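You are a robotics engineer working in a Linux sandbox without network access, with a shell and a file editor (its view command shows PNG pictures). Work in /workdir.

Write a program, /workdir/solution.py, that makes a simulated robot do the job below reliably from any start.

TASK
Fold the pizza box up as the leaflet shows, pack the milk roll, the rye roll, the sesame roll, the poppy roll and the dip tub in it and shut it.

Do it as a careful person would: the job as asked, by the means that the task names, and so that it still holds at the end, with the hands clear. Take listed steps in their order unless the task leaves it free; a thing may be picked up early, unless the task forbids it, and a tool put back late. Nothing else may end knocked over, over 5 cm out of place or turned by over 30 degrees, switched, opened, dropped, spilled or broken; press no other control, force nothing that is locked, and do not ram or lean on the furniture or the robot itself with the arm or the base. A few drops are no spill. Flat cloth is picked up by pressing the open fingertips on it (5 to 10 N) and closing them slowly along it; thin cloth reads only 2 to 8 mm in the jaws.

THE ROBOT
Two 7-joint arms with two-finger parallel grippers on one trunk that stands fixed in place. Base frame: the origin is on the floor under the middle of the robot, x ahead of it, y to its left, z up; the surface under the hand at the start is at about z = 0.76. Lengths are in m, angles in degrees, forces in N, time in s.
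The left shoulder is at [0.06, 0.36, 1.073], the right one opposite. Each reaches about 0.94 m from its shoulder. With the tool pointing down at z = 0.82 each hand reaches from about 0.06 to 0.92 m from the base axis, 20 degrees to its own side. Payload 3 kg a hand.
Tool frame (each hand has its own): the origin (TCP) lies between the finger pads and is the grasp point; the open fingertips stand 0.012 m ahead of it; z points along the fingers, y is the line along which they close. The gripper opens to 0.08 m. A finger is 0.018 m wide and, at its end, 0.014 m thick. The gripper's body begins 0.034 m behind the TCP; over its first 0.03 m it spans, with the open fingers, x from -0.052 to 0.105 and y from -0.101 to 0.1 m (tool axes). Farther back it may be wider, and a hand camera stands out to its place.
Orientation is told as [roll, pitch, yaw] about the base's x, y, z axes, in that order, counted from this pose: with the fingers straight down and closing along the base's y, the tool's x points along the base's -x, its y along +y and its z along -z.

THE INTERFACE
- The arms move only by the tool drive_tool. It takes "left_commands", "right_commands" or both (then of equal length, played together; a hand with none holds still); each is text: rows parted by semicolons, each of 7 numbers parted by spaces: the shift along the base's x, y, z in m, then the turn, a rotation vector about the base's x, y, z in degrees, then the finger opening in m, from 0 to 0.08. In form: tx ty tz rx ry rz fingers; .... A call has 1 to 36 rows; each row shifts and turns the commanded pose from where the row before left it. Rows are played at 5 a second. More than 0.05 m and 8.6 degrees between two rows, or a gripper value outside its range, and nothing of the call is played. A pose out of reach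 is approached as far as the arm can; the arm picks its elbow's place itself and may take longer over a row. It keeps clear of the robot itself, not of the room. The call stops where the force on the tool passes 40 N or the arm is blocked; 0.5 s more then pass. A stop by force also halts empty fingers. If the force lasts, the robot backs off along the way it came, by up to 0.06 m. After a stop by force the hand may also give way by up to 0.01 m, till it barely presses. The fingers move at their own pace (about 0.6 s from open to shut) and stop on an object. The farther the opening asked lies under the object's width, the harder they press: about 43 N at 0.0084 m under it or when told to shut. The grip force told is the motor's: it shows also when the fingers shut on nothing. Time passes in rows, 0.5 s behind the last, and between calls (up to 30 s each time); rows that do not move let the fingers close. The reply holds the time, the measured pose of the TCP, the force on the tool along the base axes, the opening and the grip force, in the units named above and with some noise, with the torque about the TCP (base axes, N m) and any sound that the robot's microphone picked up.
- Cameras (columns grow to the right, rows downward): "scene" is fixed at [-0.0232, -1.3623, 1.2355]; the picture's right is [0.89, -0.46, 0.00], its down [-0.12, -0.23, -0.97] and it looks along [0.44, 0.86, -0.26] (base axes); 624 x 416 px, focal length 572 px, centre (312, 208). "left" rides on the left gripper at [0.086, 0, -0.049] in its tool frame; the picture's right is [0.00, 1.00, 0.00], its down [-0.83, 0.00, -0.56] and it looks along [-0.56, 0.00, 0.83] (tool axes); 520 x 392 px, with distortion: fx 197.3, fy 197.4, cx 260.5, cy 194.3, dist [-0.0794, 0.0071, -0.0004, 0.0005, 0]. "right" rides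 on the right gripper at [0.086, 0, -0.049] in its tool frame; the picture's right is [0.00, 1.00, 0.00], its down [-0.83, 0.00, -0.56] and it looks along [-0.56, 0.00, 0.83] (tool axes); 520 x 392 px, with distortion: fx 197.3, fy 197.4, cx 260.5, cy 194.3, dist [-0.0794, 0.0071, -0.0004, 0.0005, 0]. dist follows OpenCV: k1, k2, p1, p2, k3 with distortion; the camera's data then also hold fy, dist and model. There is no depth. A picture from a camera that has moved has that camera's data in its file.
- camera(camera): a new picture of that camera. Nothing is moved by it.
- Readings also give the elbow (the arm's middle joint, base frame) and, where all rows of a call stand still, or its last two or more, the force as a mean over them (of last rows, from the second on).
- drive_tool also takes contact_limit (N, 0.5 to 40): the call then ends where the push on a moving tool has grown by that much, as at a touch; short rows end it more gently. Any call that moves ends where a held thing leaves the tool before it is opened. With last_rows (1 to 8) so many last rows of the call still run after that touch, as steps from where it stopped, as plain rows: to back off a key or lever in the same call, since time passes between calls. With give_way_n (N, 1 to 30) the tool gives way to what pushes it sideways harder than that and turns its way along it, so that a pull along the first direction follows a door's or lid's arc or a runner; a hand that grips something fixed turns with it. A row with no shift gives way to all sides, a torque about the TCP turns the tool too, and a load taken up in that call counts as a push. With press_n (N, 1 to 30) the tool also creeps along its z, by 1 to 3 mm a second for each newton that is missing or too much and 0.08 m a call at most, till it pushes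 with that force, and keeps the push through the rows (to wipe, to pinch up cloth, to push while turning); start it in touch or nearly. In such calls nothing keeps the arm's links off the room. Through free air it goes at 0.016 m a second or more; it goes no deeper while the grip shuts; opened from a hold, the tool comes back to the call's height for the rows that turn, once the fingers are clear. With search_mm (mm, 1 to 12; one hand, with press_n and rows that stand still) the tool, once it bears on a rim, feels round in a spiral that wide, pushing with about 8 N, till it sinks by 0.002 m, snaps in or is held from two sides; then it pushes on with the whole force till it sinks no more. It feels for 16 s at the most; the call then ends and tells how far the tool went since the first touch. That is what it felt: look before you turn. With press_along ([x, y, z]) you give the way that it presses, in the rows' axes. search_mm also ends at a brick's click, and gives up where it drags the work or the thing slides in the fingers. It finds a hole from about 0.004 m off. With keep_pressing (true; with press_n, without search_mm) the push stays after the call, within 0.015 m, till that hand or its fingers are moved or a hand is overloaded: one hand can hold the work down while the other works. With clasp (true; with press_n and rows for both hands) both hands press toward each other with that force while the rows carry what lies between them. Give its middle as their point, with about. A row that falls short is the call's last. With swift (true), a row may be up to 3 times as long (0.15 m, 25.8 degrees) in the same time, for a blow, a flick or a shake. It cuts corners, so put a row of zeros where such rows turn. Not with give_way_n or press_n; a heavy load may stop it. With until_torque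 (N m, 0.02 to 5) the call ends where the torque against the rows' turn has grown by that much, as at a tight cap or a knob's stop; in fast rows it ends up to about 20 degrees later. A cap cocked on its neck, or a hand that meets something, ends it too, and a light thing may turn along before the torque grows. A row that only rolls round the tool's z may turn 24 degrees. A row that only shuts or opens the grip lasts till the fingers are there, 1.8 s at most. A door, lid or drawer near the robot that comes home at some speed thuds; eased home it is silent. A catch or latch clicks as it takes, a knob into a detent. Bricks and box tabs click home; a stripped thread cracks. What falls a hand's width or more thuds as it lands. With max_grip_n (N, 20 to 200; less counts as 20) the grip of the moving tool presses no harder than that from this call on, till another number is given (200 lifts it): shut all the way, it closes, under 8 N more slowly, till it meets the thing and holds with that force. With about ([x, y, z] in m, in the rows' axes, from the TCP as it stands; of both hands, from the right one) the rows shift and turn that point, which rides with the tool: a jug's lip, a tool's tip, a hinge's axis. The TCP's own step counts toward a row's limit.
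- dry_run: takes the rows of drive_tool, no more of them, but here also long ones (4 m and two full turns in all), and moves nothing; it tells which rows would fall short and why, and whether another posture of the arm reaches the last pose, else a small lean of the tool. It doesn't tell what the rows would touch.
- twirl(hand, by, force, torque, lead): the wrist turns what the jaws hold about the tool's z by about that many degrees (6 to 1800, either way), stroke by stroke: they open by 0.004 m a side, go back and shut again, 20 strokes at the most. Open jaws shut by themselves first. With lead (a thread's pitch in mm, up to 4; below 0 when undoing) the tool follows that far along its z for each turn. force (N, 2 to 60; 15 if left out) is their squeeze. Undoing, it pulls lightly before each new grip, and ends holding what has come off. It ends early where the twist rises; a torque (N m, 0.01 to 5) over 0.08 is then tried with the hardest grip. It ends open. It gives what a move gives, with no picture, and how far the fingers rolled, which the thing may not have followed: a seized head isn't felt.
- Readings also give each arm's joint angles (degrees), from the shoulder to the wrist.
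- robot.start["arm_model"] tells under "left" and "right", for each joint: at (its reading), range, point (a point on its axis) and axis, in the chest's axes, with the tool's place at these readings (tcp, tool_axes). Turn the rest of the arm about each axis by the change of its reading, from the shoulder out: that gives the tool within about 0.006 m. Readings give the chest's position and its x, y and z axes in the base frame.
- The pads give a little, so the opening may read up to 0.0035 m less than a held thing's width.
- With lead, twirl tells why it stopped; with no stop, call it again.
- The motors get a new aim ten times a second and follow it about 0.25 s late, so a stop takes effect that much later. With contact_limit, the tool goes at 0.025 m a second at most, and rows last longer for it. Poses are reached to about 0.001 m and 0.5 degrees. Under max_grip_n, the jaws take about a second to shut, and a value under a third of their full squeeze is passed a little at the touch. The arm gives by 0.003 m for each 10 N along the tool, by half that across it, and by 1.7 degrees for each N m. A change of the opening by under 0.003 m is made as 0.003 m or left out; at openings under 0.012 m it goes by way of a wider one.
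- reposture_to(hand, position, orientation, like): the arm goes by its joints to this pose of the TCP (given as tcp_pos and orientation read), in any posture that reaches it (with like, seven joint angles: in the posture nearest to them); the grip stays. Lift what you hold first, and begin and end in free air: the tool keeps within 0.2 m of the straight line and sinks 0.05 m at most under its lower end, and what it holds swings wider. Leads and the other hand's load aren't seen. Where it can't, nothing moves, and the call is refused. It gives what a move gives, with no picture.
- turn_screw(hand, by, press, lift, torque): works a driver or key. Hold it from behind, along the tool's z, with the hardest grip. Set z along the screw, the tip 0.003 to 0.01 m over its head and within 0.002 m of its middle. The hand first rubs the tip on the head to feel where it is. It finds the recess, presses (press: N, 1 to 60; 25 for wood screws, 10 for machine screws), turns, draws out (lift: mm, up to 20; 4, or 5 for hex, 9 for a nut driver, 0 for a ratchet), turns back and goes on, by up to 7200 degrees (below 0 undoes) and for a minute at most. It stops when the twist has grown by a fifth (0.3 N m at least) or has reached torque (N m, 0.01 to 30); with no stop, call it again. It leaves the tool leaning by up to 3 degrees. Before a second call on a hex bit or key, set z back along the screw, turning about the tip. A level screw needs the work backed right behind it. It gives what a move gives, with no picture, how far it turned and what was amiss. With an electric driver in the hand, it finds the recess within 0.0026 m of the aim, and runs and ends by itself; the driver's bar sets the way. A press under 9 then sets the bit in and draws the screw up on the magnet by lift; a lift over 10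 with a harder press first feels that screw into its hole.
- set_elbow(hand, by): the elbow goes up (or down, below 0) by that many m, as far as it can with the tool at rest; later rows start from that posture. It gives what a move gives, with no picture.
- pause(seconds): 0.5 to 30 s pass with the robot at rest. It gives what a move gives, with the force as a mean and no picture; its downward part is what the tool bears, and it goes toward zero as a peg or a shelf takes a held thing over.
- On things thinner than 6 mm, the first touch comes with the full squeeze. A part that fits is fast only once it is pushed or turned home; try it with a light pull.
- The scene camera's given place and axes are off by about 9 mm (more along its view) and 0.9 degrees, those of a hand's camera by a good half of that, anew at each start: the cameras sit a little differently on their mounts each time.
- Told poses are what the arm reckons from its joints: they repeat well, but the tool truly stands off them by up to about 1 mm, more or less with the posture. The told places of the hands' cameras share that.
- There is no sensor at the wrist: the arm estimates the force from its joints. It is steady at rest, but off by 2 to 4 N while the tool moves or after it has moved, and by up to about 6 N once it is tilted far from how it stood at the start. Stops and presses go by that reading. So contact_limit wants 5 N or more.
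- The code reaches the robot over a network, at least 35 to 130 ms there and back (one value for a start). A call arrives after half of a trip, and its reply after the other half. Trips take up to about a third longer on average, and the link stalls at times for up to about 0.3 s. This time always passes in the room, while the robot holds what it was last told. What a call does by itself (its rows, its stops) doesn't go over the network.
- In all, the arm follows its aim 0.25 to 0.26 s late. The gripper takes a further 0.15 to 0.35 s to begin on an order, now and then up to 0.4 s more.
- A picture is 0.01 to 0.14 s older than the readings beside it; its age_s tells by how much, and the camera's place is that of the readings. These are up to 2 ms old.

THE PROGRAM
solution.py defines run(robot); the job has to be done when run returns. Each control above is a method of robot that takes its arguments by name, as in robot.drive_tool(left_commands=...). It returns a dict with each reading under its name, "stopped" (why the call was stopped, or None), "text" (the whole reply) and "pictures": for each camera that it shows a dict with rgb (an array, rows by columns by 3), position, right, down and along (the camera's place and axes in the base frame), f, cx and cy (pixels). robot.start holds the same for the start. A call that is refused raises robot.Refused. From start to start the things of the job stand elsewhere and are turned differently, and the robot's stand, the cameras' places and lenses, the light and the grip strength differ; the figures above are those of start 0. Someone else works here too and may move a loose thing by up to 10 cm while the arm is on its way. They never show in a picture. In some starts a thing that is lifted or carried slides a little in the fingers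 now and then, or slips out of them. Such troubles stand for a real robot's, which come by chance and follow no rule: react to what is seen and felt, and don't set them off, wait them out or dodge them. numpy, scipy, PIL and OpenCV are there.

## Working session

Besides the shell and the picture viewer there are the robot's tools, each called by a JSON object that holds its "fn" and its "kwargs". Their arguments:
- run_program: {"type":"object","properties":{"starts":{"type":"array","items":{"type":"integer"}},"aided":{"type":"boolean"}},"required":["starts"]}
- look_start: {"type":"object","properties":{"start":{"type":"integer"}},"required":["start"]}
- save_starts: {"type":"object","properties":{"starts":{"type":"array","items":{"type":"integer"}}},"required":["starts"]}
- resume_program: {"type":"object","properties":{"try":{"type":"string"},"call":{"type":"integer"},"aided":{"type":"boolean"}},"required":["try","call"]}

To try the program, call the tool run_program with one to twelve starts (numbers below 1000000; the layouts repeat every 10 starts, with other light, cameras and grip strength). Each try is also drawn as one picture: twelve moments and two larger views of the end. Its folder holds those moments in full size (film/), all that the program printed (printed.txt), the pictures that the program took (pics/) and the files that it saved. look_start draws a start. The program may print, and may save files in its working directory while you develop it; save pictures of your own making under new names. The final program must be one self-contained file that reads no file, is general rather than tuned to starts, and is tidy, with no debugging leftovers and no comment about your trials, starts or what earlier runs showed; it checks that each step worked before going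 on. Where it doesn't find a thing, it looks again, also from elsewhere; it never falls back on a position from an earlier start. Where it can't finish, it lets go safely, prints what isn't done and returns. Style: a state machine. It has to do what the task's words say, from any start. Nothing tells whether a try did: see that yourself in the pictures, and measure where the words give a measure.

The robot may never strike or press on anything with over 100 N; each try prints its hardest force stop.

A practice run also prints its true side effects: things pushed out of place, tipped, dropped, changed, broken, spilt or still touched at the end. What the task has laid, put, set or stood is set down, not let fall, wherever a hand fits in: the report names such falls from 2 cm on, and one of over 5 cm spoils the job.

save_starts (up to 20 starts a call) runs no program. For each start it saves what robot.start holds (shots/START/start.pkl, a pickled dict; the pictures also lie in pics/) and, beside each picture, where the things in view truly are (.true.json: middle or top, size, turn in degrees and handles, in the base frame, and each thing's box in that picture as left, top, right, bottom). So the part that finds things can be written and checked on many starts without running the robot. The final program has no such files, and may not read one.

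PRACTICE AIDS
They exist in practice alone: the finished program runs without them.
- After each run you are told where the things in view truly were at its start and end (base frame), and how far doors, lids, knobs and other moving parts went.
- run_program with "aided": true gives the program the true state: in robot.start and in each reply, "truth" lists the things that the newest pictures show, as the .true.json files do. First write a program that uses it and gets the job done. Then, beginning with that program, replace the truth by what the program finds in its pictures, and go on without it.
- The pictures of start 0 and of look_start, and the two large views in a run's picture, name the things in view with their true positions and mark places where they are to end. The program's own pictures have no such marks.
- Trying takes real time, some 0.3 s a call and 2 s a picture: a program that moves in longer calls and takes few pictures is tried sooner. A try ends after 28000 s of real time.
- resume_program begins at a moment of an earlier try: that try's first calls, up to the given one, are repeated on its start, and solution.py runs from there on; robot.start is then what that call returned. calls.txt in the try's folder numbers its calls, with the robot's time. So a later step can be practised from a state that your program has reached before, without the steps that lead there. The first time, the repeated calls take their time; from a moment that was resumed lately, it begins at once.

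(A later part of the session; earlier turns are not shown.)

```bash
cd /workdir; ls; wc -l fin/*.py
```

```text
cat.py
dev
fin
mk.py
mk.sh
pics
runs
shots
show.sh
solution.py
start0
tmp
  119 fin/a_geom.py
  111 fin/b_box.py
  329 fin/c_see.py
  148 fin/d_arms.py
  420 fin/e_job.py
  183 fin/f_lid.py
  107 fin/g_pack.py
   94 fin/h_shut.py
 1511 total
```

```bash
cd /workdir; cat fin/a_geom.py fin/b_box.py
```

```text
"""Folds the pizza box, packs four rolls and the dip tub in it and shuts it."""
import re
from collections import Counter
from contextlib import suppress

import cv2
import numpy as np
from scipy.optimize import least_squares, linear_sum_assignment
from scipy.spatial.transform import Rotation

LEFT, RIGHT = 'left', 'right'
HANDS = (LEFT, RIGHT)
TABLE_Z = 0.76
SHOULDER = (0.06, 0.36)
TIP = 0.012
TOOL_DOWN = np.diag([-1.0, 1.0, -1.0])


class Failed(Exception):
    """A step cannot be finished."""


# ---------------------------------------------------------------- geometry

def vec(*a):
    return np.array(a, float)


def sin(degrees):
    return np.sin(np.radians(degrees))


def cos(degrees):
    return np.cos(np.radians(degrees))


def unit(a):
    return a / np.maximum(np.linalg.norm(a, axis=-1, keepdims=True), 1e-12)


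def turn(axis, degrees):
    return Rotation.from_rotvec(np.radians(degrees) * unit(vec(*axis))).as_matrix()


def wrap(degrees, near=0.0):
    return (degrees - near + 180) % 360 - 180 + near


class Pose:
    """A hand: its TCP, its lean from upright, its yaw (not wrapped) and its opening."""

    def __init__(self, p, lean, yaw, width):
        self.p, self.lean, self.yaw, self.width = vec(*p), lean, yaw, width
        self.axes = lean @ turn((0, 0, 1), yaw) @ TOOL_DOWN

    @staticmethod
    def from_axes(p, axes, near, width):
        back = -axes[:, 2]
        hinge = np.cross((0, 0, 1), back)
        lean = turn(hinge, np.degrees(np.arctan2(np.linalg.norm(hinge), back[2])))
        flat = lean.T @ axes @ TOOL_DOWN
        return Pose(p, lean, wrap(np.degrees(np.arctan2(flat[1, 0], flat[0, 0])), near), width)

    def moved(self, shift):
        return Pose(self.p + shift, self.lean, self.yaw, self.width)

    def raised(self, dz):
        return self.moved(vec(0, 0, dz))

    def opened(self, width):
        return Pose(self.p, self.lean, self.yaw, width)

    def carried(self, start, goal):
        """This pose, if it rides along with a frame from `start` to `goal`."""
        swing = goal.axes @ start.axes.T
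        return Pose(goal.world(start.local(self.p)), swing @ self.lean @ swing.T, self.yaw + goal.angle - start.angle, self.width)

    def rows_to(self, other, step, swing):
        lean = np.degrees(Rotation.from_matrix(other.lean @ self.lean.T).magnitude())
        rows = max(np.linalg.norm(other.p - self.p) / step, (abs(other.yaw - self.yaw) + lean) / swing)
        return max(1, int(np.ceil(rows - 1e-6)))

    def toward(self, other, share):
        swing = Rotation.from_matrix(other.lean @ self.lean.T).as_rotvec()
        return Pose(self.p + share * (other.p - self.p), Rotation.from_rotvec(share * swing).as_matrix() @ self.lean,
                    self.yaw + share * (other.yaw - self.yaw), other.width)


class Frame:
    """A frame on the table. In the box's frame +y is the front and +x the side far from the robot at first."""

    def __init__(self, x, y, angle):
        self.x, self.y, self.angle = x, y, angle
        self.origin, self.axes = vec(x, y, TABLE_Z), turn((0, 0, 1), angle)

    def world(self, points):
        return self.origin + np.asarray(points, float) @ self.axes.T

    def local(self, points):
        return (np.asarray(points, float) - self.origin) @ self.axes

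    def way(self, *direction):
        return self.axes @ vec(*direction)

    def toward(self, other, share):
        return Frame(*((1 - share) * vec(self.x, self.y, self.angle) + share * vec(other.x, other.y, other.angle)))

    def turned(self, angle, about):
        pivot = self.world(about)
        return Frame(*(pivot + turn((0, 0, 1), angle) @ (self.origin - pivot))[:2], self.angle + angle)

    def pose(self, at, yaw, lean_x=0.0, lean_y=0.0, width=0.0, on=(0, 0, 0)):
        """The point `on` (tool axes, from between the fingertips) lies at `at`; the wrist leans toward +x and +y."""
        lean = self.axes @ turn((1, 0, 0), -lean_y) @ turn((0, 1, 0), lean_x) @ self.axes.T
        pose = Pose(self.world(at), lean, self.angle + yaw, width)
        return pose.moved(-pose.axes @ (vec(*on) + vec(0, 0, TIP)))


BASE = Frame(0.0, 0.0, 0.0)


# ---------------------------------------------------------------- the box

CARD = 0.003
HALF_X, HALF_Y, WALL = 0.0915, 0.0965, 0.053
NEAR, FAR = -1, 1
FRONT, BACK = 1, -1


def both_ways(*half):
    return list(half) + [(u, -v) for u, v in half[::-1]]


def cut_blank():
    """Panel: parent, hinge point and direction away from the hinge (in the parent), outline (away from, along the hinge)."""
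    cut = {'base': (None, None, None, both_ways((-HALF_Y, HALF_X), (HALF_Y, HALF_X))),
           'front wall': ('base', (HALF_Y, 0), (1, 0), both_ways((0, HALF_X), (WALL, HALF_X))),
           'wall top': ('front wall', (WALL, 0), (1, 0), both_ways((0, 0.089), (0.007, 0.089))),
           'inner wall': ('wall top', (0.007, 0), (1, 0), both_ways((0, 0.089), (0.051, 0.0868))),
           'back wall': ('base', (-HALF_Y, 0), (-1, 0), both_ways((0, HALF_X), (WALL, HALF_X))),
           'lid': ('back wall', (WALL, 0), (1, 0), both_ways((0, 0.088), (0.184, 0.088))),
           'flap': ('lid', (0.184, 0), (1, 0), both_ways((0, 0.0832), (0.0455, 0.071)))}
    ear = ((0, 0.002), (0.0593, 0.002), (0.0593, 0.0415), (0.042, 0.0515), (0, 0.0515))
    wing = ((0, 0.0052), (0.015, 0.0115), (0.03, 0.0275), (0.039, 0.0432), (0.045, 0.058), (0.045, 0.158), (0, 0.178))
    for side in (NEAR, FAR):
        cut['side', side] = ('base', (0, side * HALF_X), (0, side), both_ways((0, 0.093), (WALL, 0.093)))
        cut['wing', side] = ('lid', (0, -side * 0.088), (0, -side), [(u, side * v) for u, v in wing])
        for end in (FRONT, BACK):
            way = -side * end
            cut['ear', side, end] = (('side', side), (0, way * 0.093), (0, way), [(u, -way * v) for u, v in ear])
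    return cut


CUT = cut_blank()


class Panel:
    """A panel in the box's frame: u leads away from its hinge, v along it, n is its inner face's normal."""

    def __init__(self, origin, u, v, n, outline):
        self.origin, self.u, self.v, self.n, self.outline = origin, u, v, n, np.array(outline, float)

    def at(self, u, v=0.0, n=0.0):
        return self.origin + np.multiply.outer(u, self.u) + np.multiply.outer(v, self.v) + n * self.n

    def covers(self, points):
        u, v = (points - self.origin) @ self.u, (points - self.origin) @ self.v
        corners = self.outline
        edges = np.roll(corners, -1, 0) - corners
        sides = edges[:, 0] * (v[:, None] - corners[:, 1]) - edges[:, 1] * (u[:, None] - corners[:, 0])
        return (sides >= 0).all(1) | (sides <= 0).all(1)

    def crosses(self, eye, points):
        """Whether the rays from the eye through the points meet the panel."""
        rays = points - eye
        reach = (self.origin - eye) @ self.n / (rays @ self.n + 1e-12)
        return (reach > 0) & self.covers(eye + reach[:, None] * rays)


def fold(angles):
    """All panels, with the creases at these angles."""
    panels = {'base': Panel(vec(0, 0, CARD / 2), vec(0, 1, 0), vec(1, 0, 0), vec(0, 0, 1), CUT['base'][3])}
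    for name, (parent, hinge, away, outline) in CUT.items():
        if parent:
            p, c, s = panels[parent], cos(angles.get(name, 0.0)), sin(angles.get(name, 0.0))
            u, v = away[0] * p.u + away[1] * p.v, away[0] * p.v - away[1] * p.u
            panels[name] = Panel(p.at(*hinge), c * u + s * p.n, v, c * p.n - s * u, outline)
    return panels


def edge_samples(outline, spacing=0.007):
    """Rows of u, v and the outward direction, all round an outline."""
    corners, rows = np.array(outline, float), []
    for a, b in zip(corners, np.roll(corners, -1, 0)):
        count = max(1, round(np.linalg.norm(b - a) / spacing))
        out = unit(vec(b[1] - a[1], a[0] - b[0]))
        out *= np.sign(out @ (a - corners.mean(0)))
        rows += [(*(a + (b - a) * (i + 0.5) / count), *out) for i in range(count)]
    return np.array(rows)


EDGES = {name: edge_samples(cut[3]) for name, cut in CUT.items()}
EDGE_OWNERS = np.concatenate([[i] * len(rows) for i, rows in enumerate(EDGES.values())])


def edge_points(panels):
    return np.vstack([panels[name].at(rows[:, 0], rows[:, 1]) for name, rows in EDGES.items()])


def finger_points(width=0.0, fingers=(-1, 1)):
    """Points on the fingers' surface, in tool axes from between the fingertips."""
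    ring = ((-1, 0), (0, 0), (1, 0), (-1, 0.5), (1, 0.5), (-1, 1), (-0.5, 1), (0, 1), (0.5, 1), (1, 1))
    return np.array([(a * np.interp(d, (0, 0.046), (0.009, 0.0105)),
                      finger * (width / 2 + b * np.interp(d, (0, 0.036), (0.014, 0.0264))), -d)
                     for d in np.linspace(0, 0.046, 47) for finger in fingers for a, b in ring])


def against(frame, panel, at, yaw, lean_x=0.0, lean_y=0.0, gap=0.0, width=0.0, fingers=(-1, 1), way=None):
    """Fingertips at `at`, moved along `way` (else outward) till the fingers just touch the panel's outer face."""
    way = -panel.n if way is None else vec(*way)
    points = at + finger_points(width, fingers) @ BASE.pose(at, yaw, lean_x, lean_y).axes.T
    depth = ((points - panel.origin) @ panel.n + CARD / 2) / -(way @ panel.n)
    over = panel.covers(points + depth[:, None] * way)
    return frame.pose(at + ((depth[over] if over.any() else depth).max() + gap) * way, yaw, lean_x, lean_y, width)


def pinch(frame, at, back, camera, width=0.0, out=0.0):
    """The TCP lies at `at`, or `out` from there; the wrist and the camera lie in these two directions."""
    axes = frame.axes @ np.column_stack([camera, np.cross(camera, back), -back])
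    return Pose.from_axes(frame.world(at + out * back), axes, 0, width)
```

```bash
cd /workdir; cat fin/d_arms.py
```

```text
# ---------------------------------------------------------------- moving

class Stopped(Failed):
    """A move was cut short."""


class OutOfReach(Stopped):
    """A hand came as near to its aim as the arm allows."""


class Arms:
    """Both arms, driven through absolute poses. `aim` follows the robot's commanded poses."""

    def __init__(self, robot):
        self.robot, self.reply, self.clicks = robot, robot.start, 0
        self.aim = {hand: BASE.pose((0, 0, 0), 0, width=0.08) for hand in HANDS}
        self.holds, self.grips = set(), set()
        self.sync(*HANDS)

    def read(self, hand, name):
        return np.array(self.reply[f'{hand}_{name}'])

    def measured(self, hand):
        axes = Rotation.from_euler('xyz', self.read(hand, 'orientation'), degrees=True).as_matrix() @ TOOL_DOWN
        return Pose.from_axes(self.read(hand, 'tcp_pos'), axes, self.aim[hand].yaw, self.aim[hand].width)

    def sync(self, *hands):
        self.aim.update({hand: self.measured(hand) for hand in hands})

    def move(self, waypoints, step=0.04, swing=8.0):
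        """Plays straight legs through the waypoints, each a dict of poses by hand."""
        hands = [hand for hand in HANDS if any(hand in waypoint for waypoint in waypoints)]
        path, here = [], self.aim
        for waypoint in waypoints:
            there = {**here, **waypoint}
            rows = max(here[hand].rows_to(there[hand], step, swing) for hand in hands)
            path += [{hand: here[hand].toward(there[hand], (i + 1) / rows) for hand in hands} for i in range(rows)]
            here = there
        for first in range(0, len(path), 36):
            played = self.play(hands, path[first:first + 36])
            if self.reply['stopped']:
                return self.move(path[min(first + played, len(path) - 1):], step, swing)

    def play(self, hands, path):
        """One call. It may end early where a pinched thing leaves the fingers; any other stop raises."""
        commands = {}
        for hand in hands:
            poses = [self.aim[hand]] + [row[hand] for row in path]
            rows = [(*(b.p - a.p), *Rotation.from_matrix(b.axes @ a.axes.T).as_rotvec(degrees=True), b.width)
                    for a, b in zip(poses, poses[1:])]
            commands[hand + '_commands'] = '; '.join(' '.join(f'{value:.5f}' for value in row) for row in rows)
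        self.reply = self.robot.drive_tool(**commands)
        self.clicks += 'click' in self.reply['text']
        stop = self.reply['stopped'] or ('out of reach' if 'out of reach' in self.reply['text'] else '')
        row = re.search(r'row (\d+)', stop)
        played = min(int(row[1]), len(path)) if row else len(path)
        self.aim.update(path[played - 1])
        if 'left the tool' in stop:
            self.sync(*hands)
        elif stop:
            self.sync(*(HANDS if 'passed its limit' in stop else hands))
            raise Stopped(stop.split(';')[0]) if self.reply['stopped'] else OutOfReach(stop)
        return played

    def go(self, hand, *poses, **pace):
        self.move([{hand: pose} for pose in poses], **pace)

    def wait(self, hand, width):
        """Stands still while the fingers go to this opening."""
        self.go(hand, *[self.aim[hand].opened(width)] * 4)

    def squeeze(self, hand, readings=2):
        """The force between the fingers at rest, as a mean: single readings are noisy."""
        self.robot.pause(seconds=0.5)
        return np.mean([self.robot.pause(seconds=0.5)[hand + '_finger_force'] for _ in range(readings)])

    def above(self, hand, height):
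        return self.aim[hand].raised(max(0.0, TABLE_Z + height - self.aim[hand].p[2]))

    def over(self, hand, pose, height=0.12):
        """Rises to a height, crosses over and comes straight down to the pose."""
        self.release(hand)
        self.go(hand, self.above(hand, height), pose.raised(max(0.0, TABLE_Z + height - pose.p[2])), pose)

    def repose(self, hand, pose, like=None):
        """Goes by the joints, to the posture nearest to `like` or else to the plain one with the elbow up."""
        if like is None:
            side = 1 if hand == LEFT else -1
            bearing = -side * np.degrees(np.arctan2(pose.p[1] - side * SHOULDER[1], pose.p[0] - SHOULDER[0]))
            like = (bearing - 15, 20, 15, 130, 0, 40, bearing + side * pose.yaw)
        orientation = Rotation.from_matrix(pose.axes @ TOOL_DOWN).as_euler('xyz', degrees=True)
        self.reply = self.robot.reposture_to(hand=hand, position=pose.p.tolist(), orientation=orientation.tolist(),
                                             like=[float(angle) for angle in like])
        self.aim[hand] = pose.opened(self.aim[hand].width)
        self.sync(hand)
        if self.reply['stopped']:
            raise Stopped(self.reply['stopped'].split(';')[0])

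    def press(self, hand, force, way=(0, 0, -1), limit=0.012):
        """Creeps on till the hand pushes with about this force; the push stays."""
        for _ in range(8):
            missing = force + self.read(hand, 'contact_force') @ way
            if missing < 2 or limit <= 0:
                break
            depth = min(missing / 3500, 0.005)
            self.go(hand, self.aim[hand].moved(depth * np.asarray(way)), step=0.003)
            limit -= depth

    def hold(self, hand, pose):
        """Pins the card to the table with the open fingertips."""
        self.over(hand, pose.opened(0.08).raised(0.012))
        self.holds.add(hand)
        self.go(hand, pose.opened(0.08).raised(-0.003), step=0.002)
        self.press(hand, 24)

    def release(self, hand):
        if hand in self.holds:
            self.holds.remove(hand)
            self.go(hand, self.aim[hand].raised(0.028), step=0.01)

    def pinch(self, hand, pose=None):
        """Shuts the fingers on card, here or on the way to a pose."""
        self.go(hand, *[(pose or self.aim[hand]).opened(0.0)] * 4)
        self.grips.add(hand)
        self.check_grip(hand)

    def check_grip(self, hand):
        if not 0.0015 < self.read(hand, 'gripper_width') < 0.008:
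            raise Failed(f'the {hand} hand does not hold the card')

    def let_go(self, hand, width, back):
        """Opens the fingers and draws them back along themselves."""
        self.grips.discard(hand)
        pose = self.aim[hand].opened(width)
        self.go(hand, pose, pose, pose, pose.moved(-back * pose.axes[:, 2]))

    def withdraw(self, keep=()):
        """Frees the hands from whatever they were at, a pinning hand last. The hands in `keep` do not open."""
        for hand in sorted(HANDS, key=self.holds.__contains__):
            self.holds.discard(hand)
            if self.aim[hand].p[2] < TABLE_Z + 0.19:
                width = self.aim[hand].width
                with suppress(OutOfReach):
                    self.let_go(hand, width if hand in keep else max(width, 0.03), 0.07)
                with suppress(OutOfReach):
                    self.go(hand, self.above(hand, 0.13))
```

```bash
cd /workdir; cat fin/e_job.py
```

```text
# ---------------------------------------------------------------- the job

SIDES = [('side', side) for side in (NEAR, FAR)]
WINGS = [('wing', side) for side in (NEAR, FAR)]
SIDE_OF = {LEFT: NEAR, RIGHT: FAR}

# The flat blank: its centre of gravity and radius of gyration, and how far its middle stays from the table's edge.
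GRAVITY_Y, GYRATION, ON_TABLE = -0.075, 0.17, 0.047
# Where along a wing it is worked on, and two finger openings.
WING_AT, ASTRIDE, JAWS = 0.14, 0.05, 0.068
# The openings tried on a good: the steps are fine, for the jaws may overshoot and dent a roll that is already squeezed.
GRIPS = np.arange(0.0505, 0.042, -0.0016)
# The angle at which the creased back wall rests, and that of the lid while its flap is pushed in.
LID_REST, AJAR = 23.5, 68
# The goods' places in the box (x, y, the hand's yaw): a pinwheel that leaves room for the fingers, the wings and the flap.
SPOTS = dict(zip(GOODS, ((-0.054, -0.031, 0), (0.028, -0.057, 90), (0.054, 0.027, 0), (-0.029, 0.052, 90), (0, -0.002, -20))))

# Arm postures (joint angles).
ELBOWS_OUT = {LEFT: (-19, 33, 66, 121, -40, 51, -20), RIGHT: (-107, 45, 98, 149, -57, 56, -55)}
UNDER_RIM = (50, 10, -10, 145, -85, 35, -90)
LEANING_OUT = (-35, 55, 45, 95, -45, 85, 35)
AT_FLAT_WING = (22, 5, 20, 145, 120, 47, -65)
AT_WING = {LEFT: (20, -10, 20, 145, 60, 47, -40), RIGHT: (-20, 15, -20, 148, 60, 98, -32)}

# After trouble a state is tried again, or else the state named here; each at most so often.
AFTER_TROUBLE = {'start_far_side': 'place_blank', 'lock_tabs': 'inner_wall', 'flap': 'turn_back', 'wings': 'turn_back',
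                 'square_wings': 'turn_back', 'grasp': 'find_good', 'tuck_flap': 'raise_lid', 'press_lid': 'raise_lid'}
MOST_TRIES = {'place_blank': 12, 'lock_tabs': 6, 'turn_back': 8, 'find_good': 8, 'grasp': 8, 'stow': 6, 'tuck_flap': 6}


class Job:
    """The state machine: each state does one step, checks it and returns the next state."""

    def __init__(self, robot):
        self.robot, self.arms = robot, Arms(robot)
        self.mounts = {hand: np.zeros(6) for hand in HANDS}
        self.box, self.bends, self.creases = None, {}, []
        self.edge, self.goods_y = 0.0, None
        self.goods, self.good, self.in_hand, self.packed = {}, None, False, []
        self.locked = self.folded = False

    def work(self, state):
        tries, troubled = Counter(), False
        while state:
            name = state.__name__
            tries[name, self.good] += 1
            if tries[name, self.good] > MOST_TRIES.get(name, 4):
                return self.give_up()
            try:
                if troubled:
                    self.recover()
                state, troubled = self.step(state), False
            except (Failed, self.robot.Refused) as trouble:
                print(f'{name}: {trouble}')
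                state, troubled = getattr(self, AFTER_TROUBLE.get(name, name)), True

    def step(self, state):
        return state()

    def recover(self):
        """Frees both hands and looks how things stand."""
        self.arms.withdraw(keep=[LEFT] if self.in_hand else [])
        if self.edge:
            self.look(*([RIGHT] if self.in_hand or not self.mounts[LEFT].any() else HANDS))

    def give_up(self):
        try:
            if self.in_hand:
                self.set_down(self.goods[self.good])
            self.arms.withdraw()
        except (Failed, self.robot.Refused) as trouble:
            print(f'letting go: {trouble}')
        undone = [] if self.folded else ['folding the box']
        undone += [f'packing the {name}' for name in GOODS if name not in self.packed]
        print('Not done:', ', '.join(undone + ['shutting the box']))

    # ------------------------------------------------------------ looking

    def view(self, hand):
        picture = self.robot.camera(camera=hand)['pictures'][hand]
        return View(hand, picture, robot_spheres(self.arms.reply), self.mounts[hand], self.edge)

    def view_from(self, hand, pose):
        self.arms.go(hand, pose, pose)
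        return self.view(hand)

    def calibrate(self, hand, views):
        """Fits a camera's mount to the flat blank."""
        self.box = fit_box(views, self.box, self.bends, calibrate=[hand])[0]
        if not agrees(views, self.box, self.bends, 0.65):
            self.mounts[hand][:] = 0
            raise Failed('the views of the blank do not agree')

    def locate(self, views):
        """Measures the box's place and the creases in work; searches farther if it is not where it was left."""
        box, bends = measure_box(views, self.box, self.bends, self.creases)
        if not agrees(views, box, bends, 0.7):
            box, bends = measure_box(views, search_box(views, self.box, self.bends, 0.12, 24), self.bends, self.creases)
            if not agrees(views, box, bends, 0.6):
                raise Failed('the box does not look as it should')
        self.box, self.bends = box, bends

    def look(self, *hands):
        """These hands rise on both sides of the box and look at it."""
        focus, height = (-0.1, 0.2) if self.locked else (-0.01, 0.15)
        arms, (x, y, _) = self.arms, self.box.world((0, focus, 0))
        posts = {hand: BASE.pose((x, y - 0.15 * side, height), 90 * side, width=0.08) for hand, side in SIDE_OF.items()}
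        for hand in hands:
            arms.release(hand)
        with suppress(OutOfReach):
            arms.move([{hand: arms.above(hand, height - 0.02) for hand in hands}, {hand: posts[hand] for hand in hands}])
        for hand in hands:
            with suppress(self.robot.Refused):
                arms.repose(hand, posts[hand], ELBOWS_OUT[hand])
        views = [self.view(hand) for hand in hands]
        self.locate(views)
        return views

    def bend(self, name):
        return self.bends.get(name, 0.0)

    def expect(self, name, least, most=180):
        if not least <= self.bend(name) <= most:
            raise Failed(f'{name} stands at {self.bend(name):.0f} degrees')

    # ------------------------------------------------------------ the flat blank

    def survey(self):
        """Finds the blank and the table's edge, and calibrates the right camera on the blank."""
        arms = self.arms
        arms.go(LEFT, BASE.pose((0.46, 0.2, 0.34), 0, width=0.08))
        for y in (-0.22, -0.42, 0.0):
            views = [self.view_from(RIGHT, BASE.pose((0.5, y, 0.3), 0, width=0.08))]
            self.box = fit_box(views, search_box(views, Frame(0.6, y, 0), {}, 0.3, 90), {})[0]
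            if agreement(views, self.box, {})[0] > 100:
                break
        else:
            raise Failed('the blank is not seen')
        for yaw, x, y in ((0, 0, -0.22), (0, 0, 0.04), (90, -0.03, -0.15), (180, -0.03, -0.22), (180, -0.03, 0.04)):
            views.append(self.view_from(RIGHT, self.box.pose((x, y, 0.18), yaw - self.box.angle, width=0.08)))
            if yaw == 90:
                arms.repose(RIGHT, arms.aim[RIGHT], ELBOWS_OUT[RIGHT])
        self.calibrate(RIGHT, views)
        self.edge = find_table_edge(views, self.box)
        return self.survey_goods

    def survey_goods(self):
        """Finds out how near the goods lie, for the box has to stay clear of them."""
        for y, height in ((0.33, 0.25), (0.25, 0.2), (0.42, 0.2)):
            self.sight(BASE.pose((self.edge + 0.16, self.box.y + y, height), 0, width=0.08), 0.3)
            if len(self.goods) == len(GOODS):
                break
        if len(self.goods) < len(GOODS) - 1:
            raise Failed('the rolls and the tub are not seen')
        self.goods_y = min(good.y for good in self.goods.values())
        self.arms.go(LEFT, BASE.pose((0.46, 0.2, 0.34), 0, width=0.08))
        return self.place_blank

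    def place_blank(self):
        """Pushes the blank by its far edge, first square and then part way over the table's edge."""
        arms, box = self.arms, self.box
        way = box.x - self.edge - ON_TABLE
        if self.bend(('side', FAR)) >= 15:
            return self.near_side
        if way < 0.004 and abs(box.angle) < 2.5:
            return self.start_far_side
        if abs(box.angle) > 2 + 30 * way:
            (x, y), yaw, width = ((0.143, 0.115) if box.angle < 0 else (0.133, -0.265)), 160, 0.0
            pivot = (0, GRAVITY_Y - GYRATION ** 2 / (y - GRAVITY_Y), 0)
            places = [box.turned(angle, pivot) for angle in np.linspace(0, -box.angle, 8)]
        else:
            (x, y), yaw, width = (HALF_X + WALL, GRAVITY_Y), 180, 0.08
            places = [box, Frame(box.x - way, box.y - way * sin(box.angle / 2), 0)]

        def at(place, gap=0.0, height=0.001):
            return place.pose((x + gap, y, height), yaw, lean_x=-22, width=width, on=(-0.009, 0.0 if width else 0.014, 0))

        arms.over(RIGHT, at(box, 0.012, 0.012))
        arms.go(RIGHT, at(box, 0.012), step=0.003)
        arms.go(RIGHT, *[at(place) for place in places], at(places[-1], 0.008), step=0.006)
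        self.box = places[-1]
        arms.go(RIGHT, at(self.box, 0.008, 0.05))
        self.locate([self.view_from(RIGHT, self.box.pose((0.05, GRAVITY_Y, 0.18), 180, width=0.08))])
        return self.place_blank

    def start_far_side(self):
        """Pins the far side and tilts the rest of the blank up, so that the far side stands off the table."""
        arms, name = self.arms, ('side', FAR)
        if not self.mounts[LEFT].any():
            views = self.look(RIGHT)
            views += [self.view_from(LEFT, self.box.pose((x, y, 0.18), yaw, width=0.08))
                      for yaw, x, y in ((0, 0.02, 0.1), (-90, 0, 0.1), (-180, 0.03, 0.1))]
            self.calibrate(LEFT, views)
        box, self.creases = self.box, [name, 'back wall']

        def under(angle, gap=0.0):
            along, down = vec(-cos(angle), 0, sin(angle)), vec(-sin(angle), 0, -cos(angle))
            rim = vec(HALF_X - gap, 0.075, CARD / 2) + (2 * HALF_X + WALL) * along + CARD / 2 * down
            lean = np.interp(angle, (0, 30), (35, 25))
            return box.pose(rim, -180 - lean / 4, lean_x=-lean, lean_y=15, on=(0.009, 0, -0.017))

        arms.over(LEFT, box.pose((-0.18, 0.08, 0.04), -180))
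        arms.go(LEFT, under(0, 0.025))
        arms.hold(RIGHT, box.pose((HALF_X + 0.028, -0.035, CARD), 180, lean_x=8))
        arms.go(LEFT, under(0, 0.004), step=0.01)
        arms.go(LEFT, *[under(angle) for angle in (*np.linspace(0, 62, 16), *np.linspace(62, 30, 6))])
        arms.release(RIGHT)
        arms.go(RIGHT, arms.aim[RIGHT].moved(box.way(0.02, 0, 0.05)))
        arms.go(LEFT, *[under(angle) for angle in np.linspace(30, 0, 12)], under(0, 0.025),
                box.pose((-0.18, 0.08, 0.04), -180))
        self.box, self.bends[name] = Frame(*box.world((0.024, 0, 0))[:2], box.angle - 2.5), 24
        self.look(*HANDS)
        self.expect(name, 15)
        return self.near_side

    # ------------------------------------------------------------ sides and ears

    def fold_side(self, side):
        """Pushes a side far over, so that it springs back to upright."""
        arms, box, name = self.arms, self.box, ('side', side)
        hand, start = LEFT if side == NEAR else RIGHT, min(self.bend(name), 80)

        def at(angle):
            panel = fold({name: angle})[name]
            lean = np.interp(angle, (90, 140), (-35, -25)) if side == NEAR else 20
            if side == FAR and angle < 90:
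                tips = np.maximum(panel.at(WALL, 0.06) - vec(0, 0, 0.013), (-1, -1, 0.005))
                return against(box, panel, tips, 180, lean, way=(1, 0, 0))
            return against(box, panel, panel.at(np.interp(angle, (90, 140), (0.04, 0.047)), 0.06), side * 180, lean)

        arms.over(hand, box.pose((side * 0.18, -side * 0.07, 0.06), side * 180))
        arms.go(hand, at(start).moved(box.way(side * 0.02, 0, 0.005)))
        arms.go(hand, at(start).moved(box.way(side * 0.01, 0, 0)), step=0.01)
        arms.go(hand, *[at(angle) for angle in np.linspace(start, 146, 26)])
        arms.press(hand, 29, box.way(-side * sin(20), 0, -cos(20)), limit=0.03)
        arms.go(hand, *[at(angle) for angle in np.linspace(146, 68, 10)])
        self.bends.update({name: 88, ('ear', side, FRONT): -28, ('ear', side, BACK): -28})

    def near_side(self):
        self.creases = SIDES + ['back wall']
        self.arms.hold(RIGHT, self.box.pose((0.005, -0.1, CARD), 180))
        self.fold_side(NEAR)
        self.arms.over(LEFT, self.box.pose((-0.1, 0.17, 0.13), -180))
        self.look(*HANDS)
        self.expect(('side', NEAR), 80)
        return self.far_side

    def far_side(self):
        self.arms.hold(LEFT, self.box.pose((-0.005, 0.1, CARD), 0))
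        self.fold_side(FAR)
        self.creases, self.bends['back wall'] = SIDES, 0.0
        self.look(RIGHT)
        self.expect(('side', FAR), 80)
        return self.back_ears

    def shift_blank(self, x):
        """Slides the blank by its far side to this x, and as near to the left arm as the goods allow."""
        arms, goal = self.arms, Frame(x, min(-0.15, self.goods_y - 0.27), 0)
        if np.linalg.norm(goal.origin - self.box.origin) < 0.005 and abs(self.box.angle) < 1.5:
            return
        self.stand_aside(LEFT)
        grips = [place.pose((HALF_X, -0.03, 0.022), 90) for place in (self.box, goal)]
        arms.over(RIGHT, grips[0].opened(0.03))
        arms.wait(RIGHT, 0.0)
        arms.go(RIGHT, grips[0].raised(0.0005), grips[1].raised(0.0005), grips[1], step=0.015, swing=2)
        arms.wait(RIGHT, 0.03)
        self.box = goal
        self.look(*HANDS)

    def fold_ear(self, side, end):
        """Squeezes an ear onto its side like pliers, so that it springs back to square."""
        arms, box, hand = self.arms, self.box, LEFT if end == FRONT else RIGHT
        corner = vec(side * (HALF_X + 0.035 * cos(self.bends['side', side])), end * 0.093, 0.022)

        def at(angle, gap=0.0):
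            reach, half = np.interp(angle, (0, 120), (0.038, 0.045)), angle / 2
            depth = reach * sin(half) - CARD / 2 * cos(half) - 0.009 - gap
            return box.pose(corner - depth * vec(side * cos(half), end * sin(half), 0), -end * (90 + side * (90 - half)),
                            width=min(0.08, 2 * reach * cos(half) + CARD * sin(half)))

        start = np.clip(self.bends['ear', side, end], -30, 75)
        arms.over(hand, at(start, 0.012).opened(0.08))
        arms.go(hand, *[at(angle) for angle in np.linspace(start, 160, 26)], *[at(160)] * 3)
        squeezed = arms.squeeze(hand) > 2
        arms.wait(hand, 0.08)
        arms.go(hand, *[at(angle, 0.004).opened(0.08) for angle in np.linspace(160, 75, 8)])
        if not squeezed:
            raise Failed('an ear has slipped past the fingers')
        self.bends['ear', side, end] = 87

    def fold_ears(self, end):
        names = [('ear', side, end) for side in (FAR, NEAR)]
        self.creases = SIDES + names
        for name in names:
            if self.bends[name] < 76:
                self.fold_ear(*name[1:])
        self.look(LEFT if end == FRONT else RIGHT)
        for name in names:
            self.expect(name, 76)
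        self.creases = SIDES

    def back_ears(self):
        self.shift_blank(max(self.box.x, 0.53))
        if self.bend(('side', NEAR)) < 78:
            return self.near_side
        self.arms.hold(LEFT, self.box.pose((-0.005, 0.1, CARD), 0))
        self.fold_ears(BACK)
        return self.front_ears

    def front_ears(self):
        self.shift_blank(self.edge + ON_TABLE)
        self.arms.hold(RIGHT, self.box.pose((0, -0.16, CARD), 90))
        self.fold_ears(FRONT)
        return self.square_sides

    def square_sides(self):
        """Nudges both sides upright, so that the ears lie where the inner wall will close over them."""
        arms, box = self.arms, self.box
        if RIGHT not in arms.holds:
            arms.hold(RIGHT, box.pose((0, -0.16, CARD), 90))
        for side in (NEAR, FAR):
            outside, inside, clear = (box.pose((side * (HALF_X + CARD / 2 + 0.009 + gap), 0.06, 0.04), -180)
                                      for gap in (0.016, -0.003, 0.006))
            arms.over(LEFT, outside)
            arms.go(LEFT, inside, clear, step=0.004)
            self.bends['side', side] = 90
        self.look(*HANDS)
        for name in SIDES:
            self.expect(name, 84, 96)
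        return self.front_wall

    # ------------------------------------------------------------ the front wall

    def front_wall(self):
        """Lifts the front wall by the overhanging edge of the inner wall."""
        self.creases = ['front wall']
        if self.bend('front wall') >= 20:
            return self.inner_wall
        self.shift_blank(self.edge + ON_TABLE)
        arms, box = self.arms, self.box

        def at(angle, gap=0.0):
            panel = fold({'front wall': angle, 'wall top': 0.06 * angle, 'inner wall': 0.05 * angle})['inner wall']
            return against(box, panel, panel.at(0.02, -0.075), -180, lean_x=-38, gap=gap)

        outside = at(0, 0.005).moved(box.way(-0.025, 0, 0))
        arms.repose(LEFT, outside.raised(0.16), UNDER_RIM)
        arms.go(LEFT, outside)
        arms.hold(RIGHT, box.pose((0, -0.122, CARD), 180))
        arms.go(LEFT, at(0, 0.003), step=0.01)
        arms.go(LEFT, *[at(angle) for angle in (*np.linspace(0, 90, 20), *np.linspace(90, 28, 10))])
        arms.go(LEFT, at(28).moved(box.way(-0.04, 0, 0)))
        arms.go(LEFT, arms.above(LEFT, 0.19))
        self.bends['front wall'] = 36
        arms.repose(LEFT, box.pose((0, 0.2, 0.18), -90), ELBOWS_OUT[LEFT])
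        arms.wait(LEFT, 0.08)
        self.locate([self.view(LEFT)])
        self.expect('front wall', 20)
        return self.inner_wall

    def inner_wall(self):
        """Raises the front wall, rolls its top over the ears and pinches the inner wall down."""
        arms, box, width, start = self.arms, self.box, 0.04, self.bends['front wall']
        self.creases = ['front wall', 'wall top', 'inner wall']
        if RIGHT not in arms.holds:
            arms.hold(RIGHT, box.pose((0, -0.122, CARD), 180))

        def inner(wall, curl):
            return fold({'front wall': wall, 'wall top': 0.52 * curl, 'inner wall': 0.48 * curl})['inner wall']

        def behind(wall, curl, gap=0.0):
            panel, lean = inner(wall, curl), np.interp(wall + curl, (60, 120), (22, 0))
            corner = panel.at(0.0525) - vec(0, 0, np.interp(wall, (30, 90), (0.02, 0.009)))
            tips = corner - BASE.pose(corner, -180, lean_y=lean).axes[:, 1] * (width / 2 + 0.014)
            return against(box, panel, tips, -180, lean_y=lean, gap=gap, width=width, fingers=(1,), way=(0, 1, 0))

        def upon(wall, curl, u, back):
            return box.pose(inner(wall, curl).at(u, 0, -CARD / 2), -180, width=width, on=(0, width / 2 + back, 0))

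        def jaws(opening, height, y=None):
            return box.pose((0, y or 0.099 - opening / 2, height), -180, width=opening)

        arms.over(LEFT, behind(start, 0, 0.015), 0.16)
        arms.go(LEFT, *[behind(wall, 0.12 * (wall - start)) for wall in np.linspace(start, 90, 14)])
        arms.go(LEFT, behind(90, 14), behind(90, 22), *[upon(90, curl, 0.044, 0.014) for curl in np.linspace(30, 60, 6)],
                *[upon(wall, curl, 0.044, 0.014) for wall, curl in np.linspace((90, 60), (88, 90), 6)],
                *[upon(88, curl, 0.03, 0) for curl in np.linspace(90, 112, 5)])
        arms.go(LEFT, arms.aim[LEFT].raised(-0.022), *[jaws(0.033, 0.0285)] * 2, jaws(0.033, 0.016), step=0.003)
        arms.go(LEFT, *[jaws(0.026, 0.016)] * 2, *[jaws(0.02, 0.016)] * 2,
                *[jaws(0, 0.016, y) for y in (0.09, 0.092, 0.093, 0.093)])
        return self.lock_tabs

    def lock_tabs(self):
        """Rocks the pinched wall and presses its top with the palm, till the tabs click into their slots."""
        arms, box = self.arms, self.box

        def rocked(lean, width=0.0):
            return box.pose((0, 0.093, 0.036), -180, lean_y=lean, width=width, on=(0, 0, -0.02))

        arms.clicks = 0
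        arms.wait(LEFT, 0.0)
        arms.go(LEFT, rocked(10), rocked(10), swing=3)
        for lean in (5, 2, 0, -3, -6):
            if not arms.clicks:
                arms.go(LEFT, rocked(lean), swing=0.7)
        arms.go(LEFT, *[rocked(0, 0.016)] * 3)
        arms.go(LEFT, rocked(0, 0.016).raised(-0.005), step=0.003)
        arms.press(LEFT, 20, limit=0.01)
        arms.go(LEFT, rocked(0, 0.016))
        if not arms.clicks:
            return self.lock_tabs
        self.bends.update({'front wall': 90, 'wall top': 88, 'inner wall': 92})
        self.creases = []
        if not agrees(self.look(*HANDS), self.box, self.bends, 0.3, ['front wall', 'wall top']):
            self.creases = ['front wall', 'wall top', 'inner wall']
            raise Failed('the front wall has sprung open')
        self.locked = True
        return self.back_wall
```

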